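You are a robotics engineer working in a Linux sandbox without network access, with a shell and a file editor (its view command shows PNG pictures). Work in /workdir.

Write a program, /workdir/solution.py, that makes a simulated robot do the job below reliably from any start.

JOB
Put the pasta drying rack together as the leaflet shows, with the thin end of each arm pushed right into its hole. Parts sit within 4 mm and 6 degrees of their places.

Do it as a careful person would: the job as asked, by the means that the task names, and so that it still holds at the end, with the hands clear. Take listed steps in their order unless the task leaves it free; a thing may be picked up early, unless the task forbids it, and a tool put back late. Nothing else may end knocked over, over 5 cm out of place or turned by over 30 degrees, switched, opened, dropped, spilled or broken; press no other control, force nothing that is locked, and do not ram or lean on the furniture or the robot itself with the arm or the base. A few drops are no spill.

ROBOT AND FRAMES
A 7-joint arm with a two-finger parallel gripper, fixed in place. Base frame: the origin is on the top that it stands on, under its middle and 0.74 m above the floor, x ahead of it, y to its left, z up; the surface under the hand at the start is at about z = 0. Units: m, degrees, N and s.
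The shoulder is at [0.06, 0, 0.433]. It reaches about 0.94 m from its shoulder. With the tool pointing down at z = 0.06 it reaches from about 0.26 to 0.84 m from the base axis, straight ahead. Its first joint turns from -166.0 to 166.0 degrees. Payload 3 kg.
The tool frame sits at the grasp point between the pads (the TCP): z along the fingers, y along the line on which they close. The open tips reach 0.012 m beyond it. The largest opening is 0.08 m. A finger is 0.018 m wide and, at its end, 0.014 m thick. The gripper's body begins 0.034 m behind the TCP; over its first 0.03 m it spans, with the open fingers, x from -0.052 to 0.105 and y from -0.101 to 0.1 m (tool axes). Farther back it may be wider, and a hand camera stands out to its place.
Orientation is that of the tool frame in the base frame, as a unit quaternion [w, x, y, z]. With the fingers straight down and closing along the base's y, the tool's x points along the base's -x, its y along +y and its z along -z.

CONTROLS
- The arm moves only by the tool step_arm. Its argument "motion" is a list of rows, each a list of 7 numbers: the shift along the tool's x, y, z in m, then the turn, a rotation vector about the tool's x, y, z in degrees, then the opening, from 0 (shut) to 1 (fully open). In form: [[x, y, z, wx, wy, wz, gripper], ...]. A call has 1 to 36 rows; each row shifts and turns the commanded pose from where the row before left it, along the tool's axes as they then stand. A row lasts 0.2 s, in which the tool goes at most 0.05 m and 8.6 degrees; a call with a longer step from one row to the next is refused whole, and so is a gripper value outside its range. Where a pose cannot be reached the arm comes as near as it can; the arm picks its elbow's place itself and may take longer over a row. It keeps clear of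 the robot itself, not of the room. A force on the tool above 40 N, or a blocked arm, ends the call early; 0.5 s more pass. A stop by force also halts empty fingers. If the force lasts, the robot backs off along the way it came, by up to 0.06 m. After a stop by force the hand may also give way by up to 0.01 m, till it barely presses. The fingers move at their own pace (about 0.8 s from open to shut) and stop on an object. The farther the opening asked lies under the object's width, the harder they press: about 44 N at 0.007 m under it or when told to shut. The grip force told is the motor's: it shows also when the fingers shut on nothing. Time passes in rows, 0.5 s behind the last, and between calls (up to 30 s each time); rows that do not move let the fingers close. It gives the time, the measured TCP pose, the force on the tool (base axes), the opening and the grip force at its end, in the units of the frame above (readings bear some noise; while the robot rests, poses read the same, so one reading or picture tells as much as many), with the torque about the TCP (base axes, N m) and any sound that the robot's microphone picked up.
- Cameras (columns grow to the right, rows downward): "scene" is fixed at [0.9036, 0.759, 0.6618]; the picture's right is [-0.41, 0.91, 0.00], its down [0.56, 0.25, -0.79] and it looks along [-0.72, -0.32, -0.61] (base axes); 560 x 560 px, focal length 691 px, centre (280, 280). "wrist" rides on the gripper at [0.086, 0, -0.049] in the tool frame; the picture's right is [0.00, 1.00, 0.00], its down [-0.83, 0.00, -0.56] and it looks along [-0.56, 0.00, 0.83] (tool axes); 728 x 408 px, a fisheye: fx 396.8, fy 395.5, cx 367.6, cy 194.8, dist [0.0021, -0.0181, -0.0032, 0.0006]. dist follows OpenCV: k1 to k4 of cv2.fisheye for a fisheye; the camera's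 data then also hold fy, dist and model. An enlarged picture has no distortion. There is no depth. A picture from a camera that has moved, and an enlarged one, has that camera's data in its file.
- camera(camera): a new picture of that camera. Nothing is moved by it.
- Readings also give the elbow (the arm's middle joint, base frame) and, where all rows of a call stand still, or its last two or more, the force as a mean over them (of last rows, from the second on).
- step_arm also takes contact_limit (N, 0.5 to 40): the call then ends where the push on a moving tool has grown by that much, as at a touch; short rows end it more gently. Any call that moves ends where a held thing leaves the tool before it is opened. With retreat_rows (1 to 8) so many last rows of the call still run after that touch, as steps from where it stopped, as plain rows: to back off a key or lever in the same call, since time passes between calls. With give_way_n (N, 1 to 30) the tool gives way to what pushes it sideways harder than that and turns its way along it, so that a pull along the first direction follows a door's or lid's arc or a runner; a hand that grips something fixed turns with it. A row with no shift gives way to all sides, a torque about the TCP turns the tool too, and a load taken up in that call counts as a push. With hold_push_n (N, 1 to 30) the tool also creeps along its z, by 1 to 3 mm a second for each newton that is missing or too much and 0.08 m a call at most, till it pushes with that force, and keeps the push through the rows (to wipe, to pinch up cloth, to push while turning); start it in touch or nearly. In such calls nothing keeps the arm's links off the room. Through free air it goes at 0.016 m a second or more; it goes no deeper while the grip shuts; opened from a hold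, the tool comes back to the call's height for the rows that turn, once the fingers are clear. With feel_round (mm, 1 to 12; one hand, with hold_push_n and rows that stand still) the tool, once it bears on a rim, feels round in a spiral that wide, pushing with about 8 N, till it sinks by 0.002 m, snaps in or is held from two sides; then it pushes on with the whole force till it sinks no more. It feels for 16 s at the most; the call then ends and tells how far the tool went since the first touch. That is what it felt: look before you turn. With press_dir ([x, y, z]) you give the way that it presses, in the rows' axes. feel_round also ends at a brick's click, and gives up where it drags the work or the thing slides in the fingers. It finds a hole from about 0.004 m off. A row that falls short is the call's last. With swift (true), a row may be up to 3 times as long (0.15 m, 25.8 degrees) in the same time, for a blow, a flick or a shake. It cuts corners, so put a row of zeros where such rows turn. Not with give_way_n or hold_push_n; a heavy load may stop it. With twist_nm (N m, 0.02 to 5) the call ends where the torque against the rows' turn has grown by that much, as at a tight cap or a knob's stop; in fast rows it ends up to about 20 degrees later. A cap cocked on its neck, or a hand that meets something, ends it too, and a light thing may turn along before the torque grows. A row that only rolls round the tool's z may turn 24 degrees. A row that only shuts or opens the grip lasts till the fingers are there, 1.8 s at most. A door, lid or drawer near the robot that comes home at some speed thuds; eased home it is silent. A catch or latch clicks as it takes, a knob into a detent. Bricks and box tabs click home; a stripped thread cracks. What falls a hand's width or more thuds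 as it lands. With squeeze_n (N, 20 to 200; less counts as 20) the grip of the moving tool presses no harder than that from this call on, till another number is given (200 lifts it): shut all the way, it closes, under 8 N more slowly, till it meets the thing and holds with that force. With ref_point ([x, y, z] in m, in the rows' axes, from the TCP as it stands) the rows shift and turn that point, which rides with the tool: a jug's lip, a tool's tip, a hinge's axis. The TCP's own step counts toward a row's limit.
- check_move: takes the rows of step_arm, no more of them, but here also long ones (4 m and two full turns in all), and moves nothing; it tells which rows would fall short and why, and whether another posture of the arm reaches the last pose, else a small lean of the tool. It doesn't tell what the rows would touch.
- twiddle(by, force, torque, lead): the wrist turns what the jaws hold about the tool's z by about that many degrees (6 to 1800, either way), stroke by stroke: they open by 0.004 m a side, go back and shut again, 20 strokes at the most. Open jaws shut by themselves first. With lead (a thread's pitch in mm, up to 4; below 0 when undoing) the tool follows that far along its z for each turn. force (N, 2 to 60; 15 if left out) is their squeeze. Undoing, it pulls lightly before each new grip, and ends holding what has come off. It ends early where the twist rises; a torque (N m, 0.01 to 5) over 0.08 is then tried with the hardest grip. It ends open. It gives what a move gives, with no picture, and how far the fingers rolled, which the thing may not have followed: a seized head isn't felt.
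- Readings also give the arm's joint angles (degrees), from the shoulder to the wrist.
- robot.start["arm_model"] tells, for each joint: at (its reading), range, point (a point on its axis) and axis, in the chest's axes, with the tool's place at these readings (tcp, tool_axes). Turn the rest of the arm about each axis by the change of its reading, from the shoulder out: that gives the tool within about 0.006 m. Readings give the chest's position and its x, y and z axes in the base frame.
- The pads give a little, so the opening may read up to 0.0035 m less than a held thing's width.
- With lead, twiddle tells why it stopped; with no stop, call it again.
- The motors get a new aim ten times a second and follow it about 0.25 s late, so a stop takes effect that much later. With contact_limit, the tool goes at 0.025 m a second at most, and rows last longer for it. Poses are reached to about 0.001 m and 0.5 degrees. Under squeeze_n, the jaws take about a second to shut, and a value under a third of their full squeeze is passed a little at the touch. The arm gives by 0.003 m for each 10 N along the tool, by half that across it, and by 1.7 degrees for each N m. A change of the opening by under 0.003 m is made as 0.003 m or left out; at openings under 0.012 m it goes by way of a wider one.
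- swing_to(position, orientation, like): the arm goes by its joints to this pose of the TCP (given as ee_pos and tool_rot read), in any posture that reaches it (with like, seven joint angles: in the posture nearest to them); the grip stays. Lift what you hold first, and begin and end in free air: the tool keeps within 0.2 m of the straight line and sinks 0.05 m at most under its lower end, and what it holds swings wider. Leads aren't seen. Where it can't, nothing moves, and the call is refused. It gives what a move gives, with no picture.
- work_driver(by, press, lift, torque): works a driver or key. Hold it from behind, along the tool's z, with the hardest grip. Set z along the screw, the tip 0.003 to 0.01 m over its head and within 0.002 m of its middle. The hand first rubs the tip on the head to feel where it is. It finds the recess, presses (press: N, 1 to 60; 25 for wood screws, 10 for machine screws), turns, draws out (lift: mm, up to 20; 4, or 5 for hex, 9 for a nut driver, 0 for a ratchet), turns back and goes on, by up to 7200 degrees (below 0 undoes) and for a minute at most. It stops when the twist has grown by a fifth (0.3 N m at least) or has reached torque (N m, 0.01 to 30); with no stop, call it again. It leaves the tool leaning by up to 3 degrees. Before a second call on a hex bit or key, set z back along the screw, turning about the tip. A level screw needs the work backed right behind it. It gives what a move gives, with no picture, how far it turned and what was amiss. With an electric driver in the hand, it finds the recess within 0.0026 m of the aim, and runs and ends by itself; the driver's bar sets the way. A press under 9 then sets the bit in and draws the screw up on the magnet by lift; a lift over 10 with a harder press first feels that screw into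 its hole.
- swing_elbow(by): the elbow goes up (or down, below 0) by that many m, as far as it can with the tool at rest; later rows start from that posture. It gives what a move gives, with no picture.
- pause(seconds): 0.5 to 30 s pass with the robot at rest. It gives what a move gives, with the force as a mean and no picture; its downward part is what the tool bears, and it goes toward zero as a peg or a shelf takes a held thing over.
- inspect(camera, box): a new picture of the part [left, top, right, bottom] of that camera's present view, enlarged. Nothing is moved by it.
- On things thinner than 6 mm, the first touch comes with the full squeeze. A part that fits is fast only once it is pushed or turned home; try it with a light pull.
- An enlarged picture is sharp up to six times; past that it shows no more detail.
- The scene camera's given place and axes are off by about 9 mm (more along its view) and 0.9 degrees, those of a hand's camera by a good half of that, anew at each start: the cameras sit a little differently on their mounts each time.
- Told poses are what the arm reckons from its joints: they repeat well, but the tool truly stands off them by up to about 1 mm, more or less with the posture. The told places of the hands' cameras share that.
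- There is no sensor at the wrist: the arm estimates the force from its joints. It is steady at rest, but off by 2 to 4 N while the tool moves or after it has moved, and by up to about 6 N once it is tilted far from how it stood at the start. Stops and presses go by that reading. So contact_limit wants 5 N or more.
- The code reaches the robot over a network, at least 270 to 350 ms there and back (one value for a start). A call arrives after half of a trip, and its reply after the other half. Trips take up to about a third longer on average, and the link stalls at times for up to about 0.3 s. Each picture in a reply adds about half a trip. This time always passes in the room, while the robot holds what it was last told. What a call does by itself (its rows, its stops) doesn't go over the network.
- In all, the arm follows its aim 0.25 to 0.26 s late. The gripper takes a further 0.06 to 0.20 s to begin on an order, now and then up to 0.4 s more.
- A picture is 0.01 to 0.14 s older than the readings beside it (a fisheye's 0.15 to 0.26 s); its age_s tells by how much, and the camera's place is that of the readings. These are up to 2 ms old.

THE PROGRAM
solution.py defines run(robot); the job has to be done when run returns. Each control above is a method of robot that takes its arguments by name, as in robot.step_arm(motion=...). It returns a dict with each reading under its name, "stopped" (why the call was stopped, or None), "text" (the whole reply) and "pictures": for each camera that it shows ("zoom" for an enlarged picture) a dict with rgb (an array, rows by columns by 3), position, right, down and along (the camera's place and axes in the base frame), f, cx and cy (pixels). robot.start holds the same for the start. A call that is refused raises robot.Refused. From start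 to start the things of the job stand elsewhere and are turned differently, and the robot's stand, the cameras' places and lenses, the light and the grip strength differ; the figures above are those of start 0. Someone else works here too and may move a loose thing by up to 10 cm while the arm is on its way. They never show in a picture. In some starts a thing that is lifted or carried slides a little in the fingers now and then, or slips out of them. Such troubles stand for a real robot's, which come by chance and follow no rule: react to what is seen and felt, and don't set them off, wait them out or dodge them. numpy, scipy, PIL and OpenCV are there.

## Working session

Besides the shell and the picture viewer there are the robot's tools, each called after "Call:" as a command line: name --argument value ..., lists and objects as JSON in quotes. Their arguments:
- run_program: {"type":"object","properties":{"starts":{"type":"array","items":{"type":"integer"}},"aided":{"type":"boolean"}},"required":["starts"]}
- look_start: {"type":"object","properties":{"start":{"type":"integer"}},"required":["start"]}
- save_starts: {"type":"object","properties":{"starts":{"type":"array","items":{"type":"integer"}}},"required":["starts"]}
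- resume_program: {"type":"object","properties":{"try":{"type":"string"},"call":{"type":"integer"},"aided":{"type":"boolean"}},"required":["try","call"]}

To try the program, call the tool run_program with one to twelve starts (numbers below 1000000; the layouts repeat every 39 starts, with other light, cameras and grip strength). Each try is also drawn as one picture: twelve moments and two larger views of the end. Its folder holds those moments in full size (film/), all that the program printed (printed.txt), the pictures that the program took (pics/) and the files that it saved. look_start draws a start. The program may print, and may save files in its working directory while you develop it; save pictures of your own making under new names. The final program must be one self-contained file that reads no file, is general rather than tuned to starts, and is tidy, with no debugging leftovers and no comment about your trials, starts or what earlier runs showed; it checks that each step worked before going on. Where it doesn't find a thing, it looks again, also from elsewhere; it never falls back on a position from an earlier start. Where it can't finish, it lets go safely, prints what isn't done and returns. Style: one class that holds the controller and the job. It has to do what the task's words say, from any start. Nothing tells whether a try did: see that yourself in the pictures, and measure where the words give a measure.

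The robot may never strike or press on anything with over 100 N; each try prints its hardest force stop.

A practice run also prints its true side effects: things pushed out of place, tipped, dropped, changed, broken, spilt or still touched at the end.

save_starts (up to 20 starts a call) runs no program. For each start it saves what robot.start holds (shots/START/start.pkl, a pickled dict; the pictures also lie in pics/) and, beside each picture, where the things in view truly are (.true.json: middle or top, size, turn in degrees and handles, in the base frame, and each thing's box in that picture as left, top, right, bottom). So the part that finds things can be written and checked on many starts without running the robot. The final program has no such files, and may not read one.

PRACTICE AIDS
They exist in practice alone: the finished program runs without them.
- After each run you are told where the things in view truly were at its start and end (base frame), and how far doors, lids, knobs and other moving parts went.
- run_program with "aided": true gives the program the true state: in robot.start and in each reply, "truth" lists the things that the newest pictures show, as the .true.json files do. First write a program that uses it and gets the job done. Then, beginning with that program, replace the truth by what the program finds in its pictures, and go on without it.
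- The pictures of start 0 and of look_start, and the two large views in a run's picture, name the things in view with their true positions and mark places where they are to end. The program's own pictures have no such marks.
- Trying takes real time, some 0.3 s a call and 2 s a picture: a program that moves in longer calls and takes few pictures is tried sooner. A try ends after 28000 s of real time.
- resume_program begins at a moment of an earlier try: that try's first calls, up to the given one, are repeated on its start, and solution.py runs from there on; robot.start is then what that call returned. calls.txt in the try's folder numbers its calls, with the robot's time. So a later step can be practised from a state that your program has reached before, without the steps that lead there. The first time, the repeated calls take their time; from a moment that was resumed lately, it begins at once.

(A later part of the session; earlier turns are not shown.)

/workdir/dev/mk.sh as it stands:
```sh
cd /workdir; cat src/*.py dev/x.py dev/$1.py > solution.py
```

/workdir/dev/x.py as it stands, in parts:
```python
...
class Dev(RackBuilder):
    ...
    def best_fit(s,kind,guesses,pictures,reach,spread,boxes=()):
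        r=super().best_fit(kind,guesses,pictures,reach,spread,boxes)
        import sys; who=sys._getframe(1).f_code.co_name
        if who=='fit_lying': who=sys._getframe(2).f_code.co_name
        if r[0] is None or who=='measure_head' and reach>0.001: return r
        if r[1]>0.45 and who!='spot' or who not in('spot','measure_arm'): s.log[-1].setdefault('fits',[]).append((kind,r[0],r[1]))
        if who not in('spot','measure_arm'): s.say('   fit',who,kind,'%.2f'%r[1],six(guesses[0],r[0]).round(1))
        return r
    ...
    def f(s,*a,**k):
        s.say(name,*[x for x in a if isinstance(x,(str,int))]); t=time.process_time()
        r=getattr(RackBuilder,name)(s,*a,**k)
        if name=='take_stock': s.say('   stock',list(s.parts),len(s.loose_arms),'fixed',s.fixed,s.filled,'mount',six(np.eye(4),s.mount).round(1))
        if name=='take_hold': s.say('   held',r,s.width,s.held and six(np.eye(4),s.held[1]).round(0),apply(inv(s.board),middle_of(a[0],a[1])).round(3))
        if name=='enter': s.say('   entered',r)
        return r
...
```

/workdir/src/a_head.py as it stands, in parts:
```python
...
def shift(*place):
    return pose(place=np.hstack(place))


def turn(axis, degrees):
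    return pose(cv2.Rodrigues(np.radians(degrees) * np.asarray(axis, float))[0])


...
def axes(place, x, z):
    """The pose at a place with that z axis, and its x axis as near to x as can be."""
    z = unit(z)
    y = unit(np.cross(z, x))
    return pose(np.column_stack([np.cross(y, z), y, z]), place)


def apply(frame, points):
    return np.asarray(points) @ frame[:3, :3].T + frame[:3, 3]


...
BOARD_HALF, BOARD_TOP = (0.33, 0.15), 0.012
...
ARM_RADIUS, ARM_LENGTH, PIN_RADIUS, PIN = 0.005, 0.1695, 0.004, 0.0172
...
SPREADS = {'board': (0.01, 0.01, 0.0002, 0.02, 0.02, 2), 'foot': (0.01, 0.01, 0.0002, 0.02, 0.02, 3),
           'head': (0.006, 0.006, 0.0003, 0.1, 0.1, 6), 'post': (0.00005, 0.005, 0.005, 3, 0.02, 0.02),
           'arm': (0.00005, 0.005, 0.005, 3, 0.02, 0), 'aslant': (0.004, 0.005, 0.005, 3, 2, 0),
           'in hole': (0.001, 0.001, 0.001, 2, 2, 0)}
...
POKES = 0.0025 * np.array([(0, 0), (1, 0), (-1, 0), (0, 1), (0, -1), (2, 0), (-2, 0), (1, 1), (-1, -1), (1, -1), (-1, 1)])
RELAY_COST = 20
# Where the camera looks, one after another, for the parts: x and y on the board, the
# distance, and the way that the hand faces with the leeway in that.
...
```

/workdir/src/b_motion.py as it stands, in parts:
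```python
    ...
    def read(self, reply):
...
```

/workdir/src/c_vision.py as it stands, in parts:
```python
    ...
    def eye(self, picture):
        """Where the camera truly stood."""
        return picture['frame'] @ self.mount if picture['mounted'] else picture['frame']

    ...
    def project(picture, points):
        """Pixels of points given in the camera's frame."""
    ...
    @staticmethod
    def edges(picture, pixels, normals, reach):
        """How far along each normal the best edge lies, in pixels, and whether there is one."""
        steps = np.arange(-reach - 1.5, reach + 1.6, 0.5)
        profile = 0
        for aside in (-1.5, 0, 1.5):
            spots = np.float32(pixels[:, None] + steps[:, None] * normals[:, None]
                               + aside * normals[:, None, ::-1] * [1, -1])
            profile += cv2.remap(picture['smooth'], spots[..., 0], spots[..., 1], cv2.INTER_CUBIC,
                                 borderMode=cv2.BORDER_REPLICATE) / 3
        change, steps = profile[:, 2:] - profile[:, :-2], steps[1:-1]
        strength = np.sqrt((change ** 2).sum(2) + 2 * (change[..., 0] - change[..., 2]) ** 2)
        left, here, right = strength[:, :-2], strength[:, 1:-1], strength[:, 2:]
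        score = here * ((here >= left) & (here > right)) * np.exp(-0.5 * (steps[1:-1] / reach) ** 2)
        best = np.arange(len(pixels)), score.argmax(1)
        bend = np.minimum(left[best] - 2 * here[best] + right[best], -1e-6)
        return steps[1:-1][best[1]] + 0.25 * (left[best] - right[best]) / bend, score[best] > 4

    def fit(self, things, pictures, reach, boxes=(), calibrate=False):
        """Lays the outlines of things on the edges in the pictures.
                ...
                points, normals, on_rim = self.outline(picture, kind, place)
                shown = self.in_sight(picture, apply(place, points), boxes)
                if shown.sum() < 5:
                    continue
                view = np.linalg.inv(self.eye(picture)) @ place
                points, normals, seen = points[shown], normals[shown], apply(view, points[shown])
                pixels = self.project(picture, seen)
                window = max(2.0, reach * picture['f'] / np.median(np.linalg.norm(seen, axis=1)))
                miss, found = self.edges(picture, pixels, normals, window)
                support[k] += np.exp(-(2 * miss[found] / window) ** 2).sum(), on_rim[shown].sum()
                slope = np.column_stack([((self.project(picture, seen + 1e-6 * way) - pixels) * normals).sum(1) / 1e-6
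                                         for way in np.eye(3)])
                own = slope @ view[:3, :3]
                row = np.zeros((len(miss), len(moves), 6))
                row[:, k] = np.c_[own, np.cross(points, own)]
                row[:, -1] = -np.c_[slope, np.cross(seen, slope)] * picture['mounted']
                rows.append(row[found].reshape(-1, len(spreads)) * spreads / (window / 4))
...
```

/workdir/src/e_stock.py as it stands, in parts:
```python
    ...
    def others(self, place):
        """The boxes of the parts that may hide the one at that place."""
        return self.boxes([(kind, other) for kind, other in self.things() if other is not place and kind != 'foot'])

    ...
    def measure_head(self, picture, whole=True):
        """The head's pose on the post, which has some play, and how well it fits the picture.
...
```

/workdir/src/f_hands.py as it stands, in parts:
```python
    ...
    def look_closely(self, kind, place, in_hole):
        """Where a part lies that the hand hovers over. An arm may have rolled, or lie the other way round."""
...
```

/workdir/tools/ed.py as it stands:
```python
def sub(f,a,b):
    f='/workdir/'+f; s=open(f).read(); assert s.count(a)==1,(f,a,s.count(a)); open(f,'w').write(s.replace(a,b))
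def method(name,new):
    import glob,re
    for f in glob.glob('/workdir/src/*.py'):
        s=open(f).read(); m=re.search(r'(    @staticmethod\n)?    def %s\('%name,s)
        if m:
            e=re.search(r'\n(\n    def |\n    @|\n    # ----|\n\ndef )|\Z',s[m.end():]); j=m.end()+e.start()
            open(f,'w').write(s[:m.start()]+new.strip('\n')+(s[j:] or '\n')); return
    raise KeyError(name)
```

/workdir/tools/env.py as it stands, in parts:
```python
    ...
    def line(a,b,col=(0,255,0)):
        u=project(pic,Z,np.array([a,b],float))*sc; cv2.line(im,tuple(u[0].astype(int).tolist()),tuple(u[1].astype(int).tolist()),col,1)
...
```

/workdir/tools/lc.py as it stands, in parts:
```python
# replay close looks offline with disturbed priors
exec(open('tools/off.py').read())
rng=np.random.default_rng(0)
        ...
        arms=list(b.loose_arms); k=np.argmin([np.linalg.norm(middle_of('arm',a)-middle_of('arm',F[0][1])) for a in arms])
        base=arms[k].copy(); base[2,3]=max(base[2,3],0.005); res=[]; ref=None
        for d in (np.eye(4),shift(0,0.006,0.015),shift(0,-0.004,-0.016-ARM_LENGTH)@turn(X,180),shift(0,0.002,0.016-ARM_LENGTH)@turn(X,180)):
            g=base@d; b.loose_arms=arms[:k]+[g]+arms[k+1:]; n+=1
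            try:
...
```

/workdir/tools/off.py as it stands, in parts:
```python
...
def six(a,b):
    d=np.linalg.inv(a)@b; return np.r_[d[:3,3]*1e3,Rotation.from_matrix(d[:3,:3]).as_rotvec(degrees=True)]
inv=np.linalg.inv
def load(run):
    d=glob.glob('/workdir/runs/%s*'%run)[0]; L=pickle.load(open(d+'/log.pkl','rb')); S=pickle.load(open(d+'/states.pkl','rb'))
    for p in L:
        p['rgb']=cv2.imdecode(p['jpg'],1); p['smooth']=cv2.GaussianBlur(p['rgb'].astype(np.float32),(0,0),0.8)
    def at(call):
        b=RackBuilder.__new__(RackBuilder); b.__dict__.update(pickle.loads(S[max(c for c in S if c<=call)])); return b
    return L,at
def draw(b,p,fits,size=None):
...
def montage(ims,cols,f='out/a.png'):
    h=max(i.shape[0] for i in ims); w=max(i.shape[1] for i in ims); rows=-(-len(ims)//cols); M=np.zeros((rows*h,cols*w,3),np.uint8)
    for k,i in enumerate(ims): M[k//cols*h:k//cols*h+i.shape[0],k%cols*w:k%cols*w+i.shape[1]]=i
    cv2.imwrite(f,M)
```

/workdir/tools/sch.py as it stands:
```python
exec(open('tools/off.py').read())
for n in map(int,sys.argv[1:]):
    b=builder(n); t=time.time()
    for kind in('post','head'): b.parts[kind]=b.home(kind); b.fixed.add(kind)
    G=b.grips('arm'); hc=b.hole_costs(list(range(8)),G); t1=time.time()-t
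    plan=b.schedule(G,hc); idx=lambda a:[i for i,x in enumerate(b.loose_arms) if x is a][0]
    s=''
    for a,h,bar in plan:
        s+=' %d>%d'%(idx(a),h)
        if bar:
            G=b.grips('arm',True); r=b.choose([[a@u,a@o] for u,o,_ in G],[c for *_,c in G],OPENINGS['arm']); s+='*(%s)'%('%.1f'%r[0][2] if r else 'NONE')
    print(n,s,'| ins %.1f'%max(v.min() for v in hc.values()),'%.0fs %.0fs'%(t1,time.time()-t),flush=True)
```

View /workdir/out/a.png

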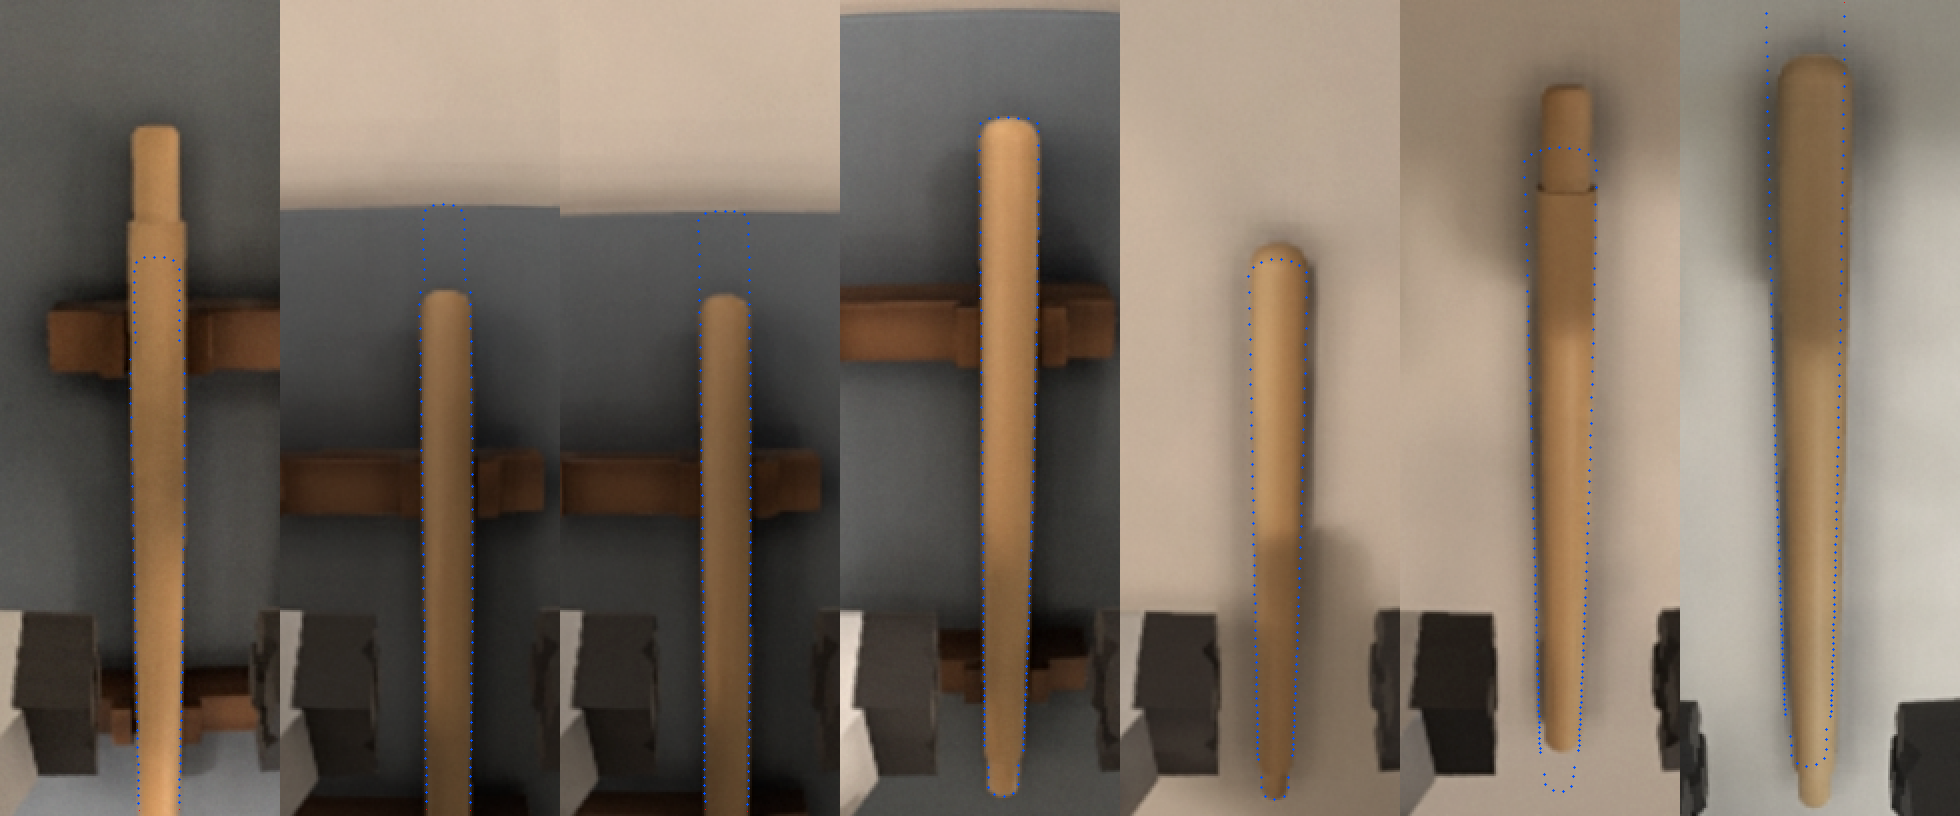

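```bash
cd /workdir; cat > /tmp/v.py <<'EOF'
exec(open('tools/off.py').read())
W=np.full((900,1800,3),255,np.uint8)
for j,(run,i) in enumerate((('022_start42',41),('022_start42',79),('022_start51',36),('022_start42',28),('022_start39',46),('022_start49',44))):
    L,at=load(run); p=L[i-1]; b=at(p['call']); b.mount=p['mount']
    s=[f for f in p['fits'] if f[0]=='arm'][0][1]
    ys=np.arange(-0.01,0.01,0.0001)
    P=apply(s,[(0,y,-z) for z in np.arange(0.03,0.05,0.001) for y in ys]); px=np.float32(b.project(p,apply(inv(b.eye(p)),P))).reshape(-1,len(ys),2)
    c=cv2.remap(p['smooth'],px[...,0],px[...,1],cv2.INTER_CUBIC).mean(0)
    x0,y0=j%3*600,j//3*450
    for k in(-5,5): cv2.line(W,(x0+300+k*28,y0),(x0+300+k*28,y0+440),(180,180,180))
    cur=lambda v,col: cv2.polylines(W,[np.int32(np.c_[x0+300+ys*28000,y0+440-v])],False,col,2)
    for k,col in enumerate(((0,0,255),(0,160,0),(255,0,0))): cur(c[:,k]*1.8,col)
    cur(np.log(c[:,0]/c[:,2])*400+50,(0,0,0)); cv2.putText(W,'%s %d %.1f px/mm'%(run,i,np.linalg.norm(px[0,10]-px[0,0])),(x0+5,y0+20),0,0.6,(0,0,0))
cv2.imwrite('out/a.png',W)
EOF
python3 /tmp/v.py
```

```text
(no output)
```

View /workdir/out/a.png

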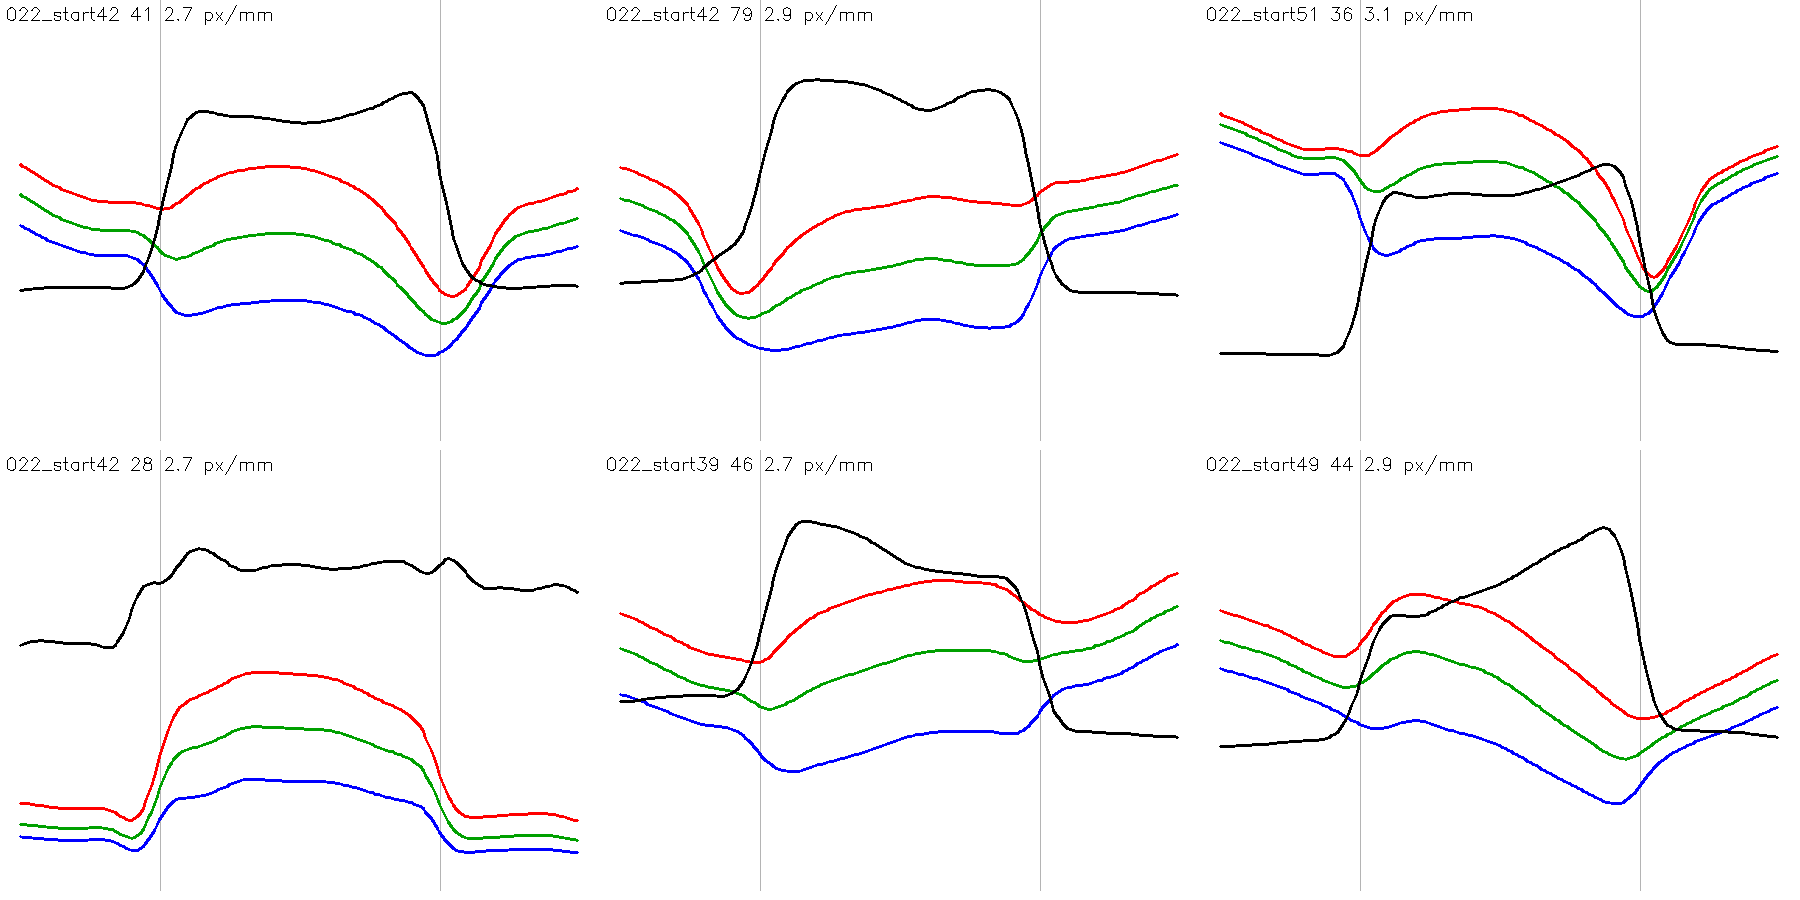

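```bash
cd /workdir; cat > /tmp/e5.py <<'EOF'
exec(open('/workdir/tools/ed.py').read())
sub('src/c_vision.py','''        change, steps = profile[:, 2:] - profile[:, :-2], steps[1:-1]
        strength = np.sqrt((change ** 2).sum(2) + 2 * (change[..., 0] - change[..., 2]) ** 2)
''','''        # Shadows change the brightness, but hardly how warm a colour is.
        warmth = WARMTH_WEIGHT * (profile[..., 0] - profile[..., 2]) / (profile[..., 0] + profile[..., 2] + 60)
        profile = np.dstack([profile, warmth])
        strength, steps = np.linalg.norm(profile[:, 2:] - profile[:, :-2], axis=2), steps[1:-1]
''')
sub('src/a_head.py',"RELAY_COST = 20\n","WARMTH_WEIGHT = 800\nRELAY_COST = 20\n")
EOF
cp src/c_vision.py /tmp/c_old.py; python3 /tmp/e5.py
cat > tools/cmp.py <<'EOF'
# refit all logged fits with the present edge measure; print support and how far each moves
exec(open('tools/off.py').read())
WARMTH_WEIGHT=float(sys.argv[1]); R={}
for run in sys.argv[2:]:
    L,at=load(run)
    for i,p in enumerate(L):
        if not p.get('fits') or p['call']<11: continue
        b=at(max(p['call'],min(c for c in range(9,30) if at(c).board is not None))); b.mount=p['mount']
        for kind,place,s0 in p['fits'][:2]:
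            if s0<0.55: continue
            zoom='dist' not in p; held=p['load'] and p['load'][0]==kind; hi=place[2,3]>0.1
            if not zoom and p['frame'][2,3]>0.22 and kind!='foot' and not held: continue
            if kind=='head' and hi and not held:
                if not zoom: continue
                b.fixed={'post','head'}; b.parts['head']=place; pl,s=b.measure_head(p,False); b.parts['head']=place@shift(0.014,0.013,0); w=b.measure_head(p,False)[1]; key='head on'
            else:
                q=dict(p,load=None) if held else p; key=kind+(' held' if held else ' up' if hi else ' table' if place[2,3]<0.01 else ' lying')
                if key=='arm table': place=axes(np.r_[place[:2,3],0.005],Z,place[:3,2]*[1,1,0])
                sp=(0.003,0.001,0.003,0.4,3,0) if held else SPREADS[kind] if not hi else (0.002,0.002,0.0005,0.5,0.5,1)
                pl,s=b.best_fit(kind,[place],[q],0.002,sp); w=b.best_fit(kind,[place@shift(0,0.017,0)],[q],0.004,sp)[1]
            R.setdefault(key,[]).append((s0,s,w,np.linalg.norm(six(place,pl)[:3])))
for k,v in sorted(R.items()):
    v=np.array(v); print('%-11s n%3d old %s new %s wrong %s move %s'%(k,len(v),np.percentile(v[:,0],[0,10,50]).round(2),np.percentile(v[:,1],[0,10,50]).round(2),np.percentile(v[:,2],[50,100]).round(2),np.percentile(v[:,3],[50,90,100]).round(1)))
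EOF
R="022_start42 022_start51 022_start73 022_start39"; (python3 tools/cmp.py 500 $R > out/1.txt 2>&1 & python3 tools/cmp.py 1000 $R > out/2.txt 2>&1; wait); cat out/1.txt; echo; cat out/2.txt
```

```text
arm held    n 42 old [0.59 0.95 0.98] new [0.6  0.95 0.98] wrong [0.19 0.43] move [0.1 0.5 0.7]
arm lying   n 39 old [0.78 0.82 0.93] new [0.69 0.72 0.84] wrong [0.08 0.47] move [0.1 0.2 2. ]
arm table   n 29 old [0.62 0.65 0.79] new [0.64 0.74 0.83] wrong [0.17 0.27] move [0.1 0.7 2.1]
arm up      n 52 old [0.86 0.89 0.97] new [0.42 0.49 0.54] wrong [0.04 0.14] move [0.4 0.6 0.9]
foot lying  n  4 old [0.92 0.93 0.94] new [0.84 0.85 0.9 ] wrong [0.55 0.58] move [0.3 0.4 0.4]
head held   n  7 old [0.92 0.92 0.95] new [0.89 0.9  0.91] wrong [0.21 0.36] move [0.3 0.4 0.4]
head lying  n  5 old [0.91 0.91 0.92] new [0.86 0.88 0.94] wrong [0.16 0.2 ] move [0.2 0.2 0.3]
head on     n124 old [0.62 1.15 1.46] new [0.62 1.36 1.6 ] wrong [0.33 0.9 ] move [0.  0.1 0.3]
post held   n  8 old [0.88 0.88 0.97] new [0.88 0.89 0.97] wrong [0.04 0.07] move [0.1 0.1 0.2]
post lying  n  5 old [0.76 0.83 0.93] new [0.66 0.69 0.84] wrong [0.05 0.05] move [0.2 0.2 0.2]
post up     n  5 old [0.96 0.96 0.96] new [0.95 0.96 0.97] wrong [0.29 0.34] move [0.2 0.3 0.4]

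arm held    n 42 old [0.59 0.95 0.98] new [0.61 0.94 0.97] wrong [0.22 0.43] move [0.2 1.1 1.8]
arm lying   n 39 old [0.78 0.82 0.93] new [0.46 0.49 0.65] wrong [0.11 0.4 ] move [0.2 0.3 0.5]
arm table   n 29 old [0.62 0.65 0.79] new [0.64 0.79 0.83] wrong [0.18 0.37] move [0.2 0.6 2.2]
arm up      n 52 old [0.86 0.89 0.97] new [0.44 0.5  0.56] wrong [0.09 0.35] move [0.3 0.6 0.9]
foot lying  n  4 old [0.92 0.93 0.94] new [0.77 0.8  0.88] wrong [0.54 0.57] move [0.4 0.5 0.5]
head held   n  7 old [0.92 0.92 0.95] new [0.81 0.83 0.87] wrong [0.32 0.49] move [0.5 0.6 0.7]
head lying  n  5 old [0.91 0.91 0.92] new [0.83 0.86 0.92] wrong [0.16 0.34] move [0.2 0.3 0.3]
head on     n124 old [0.62 1.15 1.46] new [0.65 1.47 1.69] wrong [0.43 1.06] move [0.  0.2 3.9]
post held   n  8 old [0.88 0.88 0.97] new [0.77 0.8  0.95] wrong [0.06 0.25] move [0.2 0.5 0.8]
post lying  n  5 old [0.76 0.83 0.93] new [0.39 0.41 0.48] wrong [0.17 0.2 ] move [0.5 0.7 0.7]
post up     n  5 old [0.96 0.96 0.96] new [0.77 0.85 0.97] wrong [0.31 0.44] move [0.3 0.5 0.5]
```

```bash
cd /workdir; cp /tmp/c_old.py src/c_vision.py; cat > /tmp/e6.py <<'EOF'
exec(open('/workdir/tools/ed.py').read())
sub('src/c_vision.py','''        change, steps = profile[:, 2:] - profile[:, :-2], steps[1:-1]
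        strength = np.sqrt((change ** 2).sum(2) + 2 * (change[..., 0] - change[..., 2]) ** 2)
''','''        warmth = profile[..., 0] - profile[..., 2]
        warmth *= WARMTH_WEIGHT / (profile[..., 0] + profile[..., 2] + 30) if on_table else 1.4
        profile = np.dstack([profile, warmth])
        strength, steps = np.linalg.norm(profile[:, 2:] - profile[:, :-2], axis=2), steps[1:-1]
''')
sub('src/c_vision.py','''def edges(picture, pixels, normals, reach):
        """How far along each normal the best edge lies, in pixels, and whether there is one."""''','''def edges(picture, pixels, normals, reach, on_table):
        """How far along each normal the best edge lies, in pixels, and whether there is one.

        On the pale table an arm's shadow stands out more than the arm, so there the hue counts most.
        """''')
sub('src/c_vision.py',"self.edges(picture, pixels, normals, window)","self.edges(picture, pixels, normals, window, kind == 'arm' and guess[2, 3] < BOARD_TOP)")
EOF
python3 /tmp/e6.py
cat > /tmp/v.py <<'EOF'
exec(open('tools/off.py').read())
ims=[]
for run,i in (('022_start42',41),('022_start42',69),('022_start42',79),('022_start51',49),('022_start51',36),('022_start39',46),('022_start49',44)):
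    L,at=load(run); p=L[i-1]; b=at(p['call']); b.mount=p['mount']; b.picture=lambda: p
    F=[f for f in p.get('fits',[]) if f[0]=='arm'][0][1]; base=axes(np.r_[F[:2,3],0.005],Z,F[:3,2]*[1,1,0]); b.loose_arms=[base]
    s=b.look_closely('arm',base,False)
    print(i,'z %.1f'%(s[2,3]*1e3))
    for way in (s,s@shift(-ARM_LENGTH*Z)@turn(X,180)):
        print('   ',*['%.2f/%d'%b.fit([('arm',way@shift(0.005*k*Z),SPREADS['arm'])],[p],0.003,b.others(s))[0][1:] for k in range(-5,6)])
    ims.append(draw(b,p,[('arm',s)],816)[:,600:880])
montage(ims,7)
EOF
python3 /tmp/v.py
```

```text
41 z 5.0
    0.66/103 0.68/107 0.68/111 0.75/120 0.79/128 0.84/130 0.75/136 0.68/144 0.63/151 0.62/156 0.59/158
    0.57/157 0.59/155 0.61/150 0.63/145 0.66/141 0.73/134 0.74/127 0.76/123 0.79/114 0.82/112 0.78/104
69 z 5.0
    0.66/135 0.71/126 0.72/125 0.74/123 0.81/117 0.84/114 0.82/111 0.78/108 0.76/101 0.75/96 0.73/93
    0.57/89 0.57/94 0.60/100 0.61/106 0.64/114 0.68/116 0.70/118 0.69/124 0.71/129 0.69/131 0.67/134
79 z 5.0
    0.59/118 0.63/124 0.66/128 0.73/133 0.78/139 0.84/139 0.80/142 0.72/146 0.70/146 0.67/144 0.68/142
    0.64/141 0.64/143 0.65/143 0.64/146 0.69/141 0.75/137 0.74/134 0.75/131 0.78/125 0.79/122 0.74/120
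49 z 5.0
    0.75/158 0.76/159 0.76/158 0.78/159 0.79/161 0.80/157 0.80/151 0.76/144 0.73/138 0.71/130 0.70/125
    0.56/111 0.59/128 0.64/133 0.63/142 0.64/148 0.68/155 0.65/163 0.71/159 0.77/158 0.77/156 0.78/154
36 z 5.0
    0.68/97 0.72/102 0.74/111 0.77/116 0.82/123 0.88/128 0.79/135 0.71/142 0.65/151 0.65/156 0.66/157
    0.67/159 0.67/160 0.67/159 0.69/151 0.72/143 0.77/134 0.78/123 0.79/118 0.84/107 0.84/106 0.83/98
46 z 5.0
    0.71/94 0.72/100 0.72/100 0.78/112 0.84/120 0.88/121 0.81/127 0.73/135 0.66/142 0.64/150 0.63/153
    0.57/157 0.62/148 0.63/144 0.69/137 0.73/134 0.76/128 0.78/120 0.80/113 0.84/106 0.86/104 0.82/97
44 z 5.0
    0.57/123 0.59/124 0.66/131 0.71/133 0.76/137 0.83/139 0.76/143 0.70/148 0.66/148 0.65/146 0.65/144
    0.61/145 0.62/145 0.61/150 0.64/146 0.67/143 0.74/138 0.72/136 0.74/131 0.76/126 0.75/122 0.73/118
```

View /workdir/out/a.png

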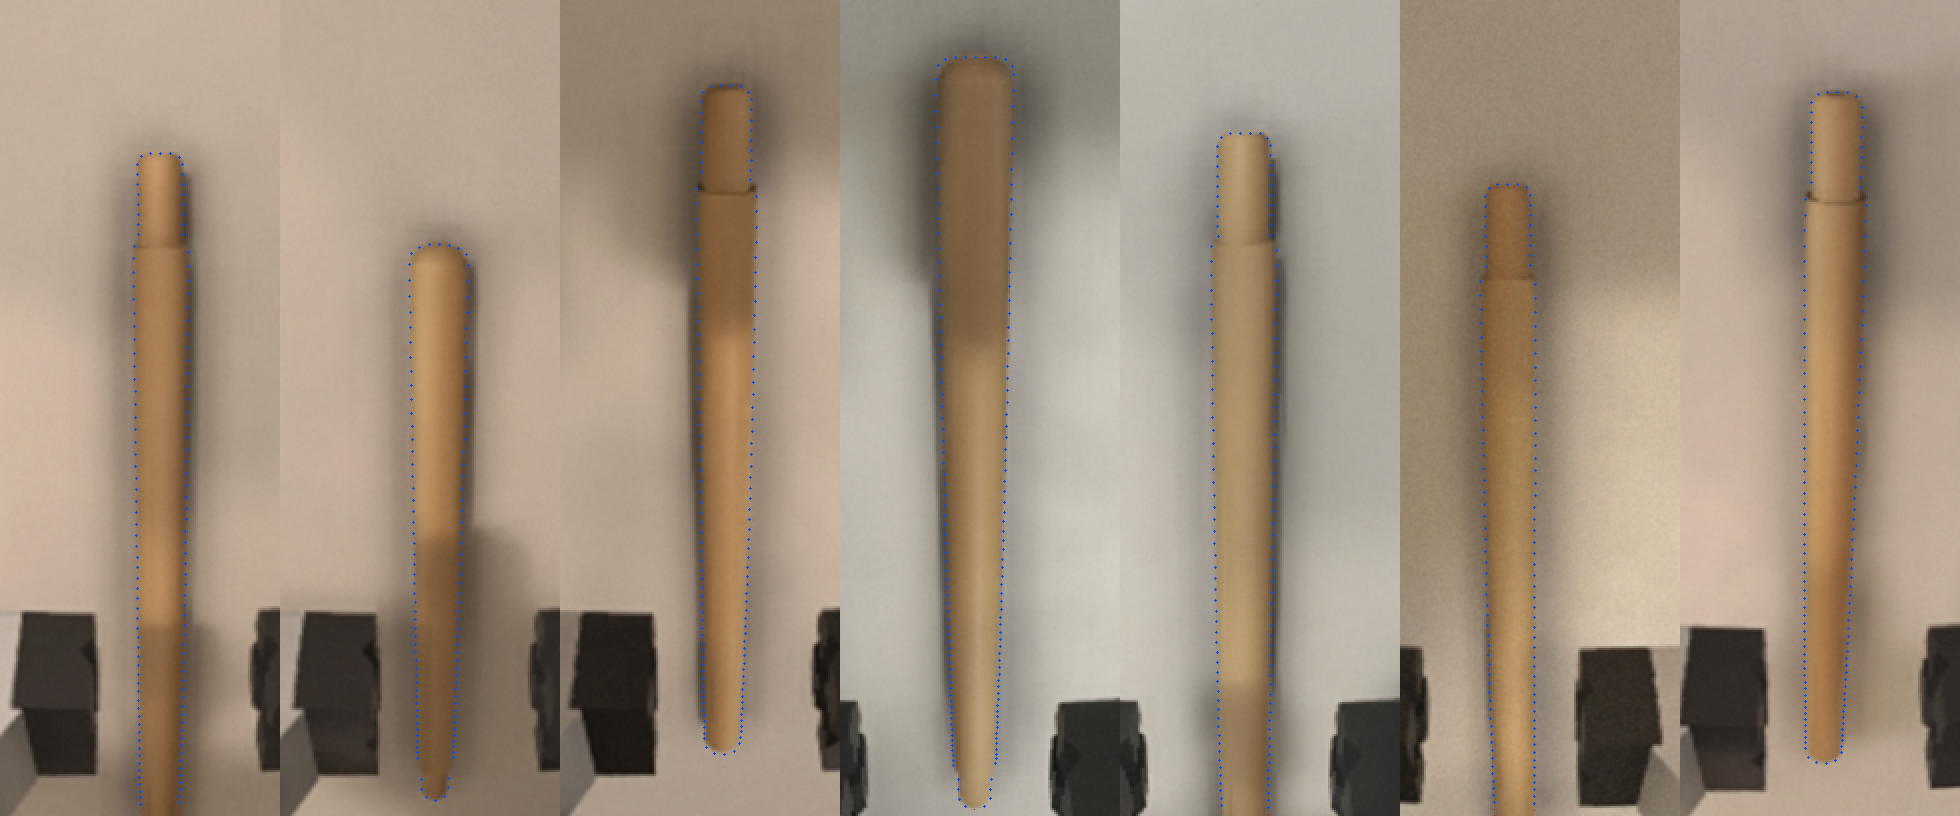

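```bash
cd /workdir; python3 - <<'EOF'
exec(open('/workdir/tools/ed.py').read())
sub('tools/lc.py',"base=arms[k].copy(); base[2,3]=max(base[2,3],0.005);","F=F[0][1]; base=axes(np.r_[F[:2,3],0.005 if F[2,3]<0.015 else 0.029],Z,F[:3,2]*[1,1,0]);")
sub('tools/lc.py',"b.loose_arms=arms[:k]+[g]+arms[k+1:]","b.loose_arms=[g]")
EOF
(python3 tools/lc.py 022_start42 022_start73 > out/1.txt & python3 tools/lc.py 022_start51 022_start39 022_start49 > out/2.txt; wait); cat out/1.txt out/2.txt; sh dev/mk.sh full; python3 -c "import solution"; (python3 tools/sch.py 34 3 10 12 23 28 37 17)
```

```text
022_start42 20:z29:0/0/0/0 22:z29:0/0/0/0 26:z29:2/0/0/0 28:z29:0/0/0/0 32:z29:0/0/0/0 36:z29:0/0/0/0 40:z29:5/0/0/0 41:z5:0/0/0/0 46:z29:183F/0/0/0 47:z5:0/0/0/0 48:z29:0/0/0/0 52:z5:0/0/0/0 56:z29:170F/0/17/0 61:z5:0/0/0/0 65:z29:0/17/0/17 66:z29:18/0/0/0 67:z29:189F/0/0/6 69:z5:197F/185F/0/185F 74:z5:0/0/0/0 79:z5:0/0/0/0 84:z5:0/3/0/3 89:z5:0/0/0/0 0.5s
022_start73 13:z29:0/0/0/0 15:z29:0/0/0/0 19:z29:0/0/0/0 23:z29:0/0/0/0 27:z29:0/0/0/0 31:z29:0/0/0/0 35:z29:0/0/0/0 39:z5:0/0/0/0 43:z29:0/0/0/0 0.6s
022_start51 14:z29:0/0/0/0 16:z29:0/0/0/0 18:z29:0/0/0/0 22:z29:0/0/0/0 28:z29:0/0/0/0 32:z29:0/0/0/0 36:z5:0/0/0/0 41:z29:0/0/0/0 45:z29:0/0/0/0 49:z5:0/0/3/0 50:z5:0/0/0/0 55:z5:0/0/0/0 0.5s
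022_start39 14:z29:0/0/0/0 16:z29:0/0/0/0 22:z29:0/0/0/0 24:z29:0/0/0/0 30:z29:0/0/0/0 34:z29:0/0/0/0 42:z29:0/0/0/0 46:z5:0/0/0/0 50:z5:0/0/0/0 51:z5:0/0/0/0 55:z29:0/0/0/0 0.5s
022_start49 14:z29:0/0/0/0 18:z29:0/0/0/0 20:z29:0/0/0/0 24:z29:0/0/0/0 28:z29:0/0/0/0 32:z29:0/0/0/0 36:z29:0/0/0/0 40:z29:0/0/0/0 44:z5:0/0/0/0 0.5s
34  4>0 5>2 7>4 6>6 1>1 0>3*(NONE) 2>5 3>7 | ins 0.8 1s 4s
3  0>2 4>4 6>6 5>0 2>3 7>5*(5.1) 1>1 3>7 | ins 0.7 1s 3s
10  2>4 4>6 6>2 5>0 0>3 1>1 3>7 7>5*(5.1) | ins 0.4 1s 3s
12  0>2 1>4 4>6 5>0 2>7 3>1 6>3*(2.2) 7>5*(4.7) | ins 0.7 1s 4s
23  0>2 6>4 4>6 5>0 1>3 2>7 3>1 7>5*(5.1) | ins 0.4 2s 4s
28  1>2 0>6 4>4 5>0 2>5*(1.8) 3>7*(4.8) 6>3 7>1 | ins 0.5 1s 3s
37  1>2 0>6 4>4 5>0 2>5*(1.7) 3>7*(4.6) 6>3 7>1 | ins 0.6 1s 3s
17  0>2 4>4 6>6 5>0 1>1 7>5*(3.8) 2>7 3>3 | ins 0.5 1s 4s
```

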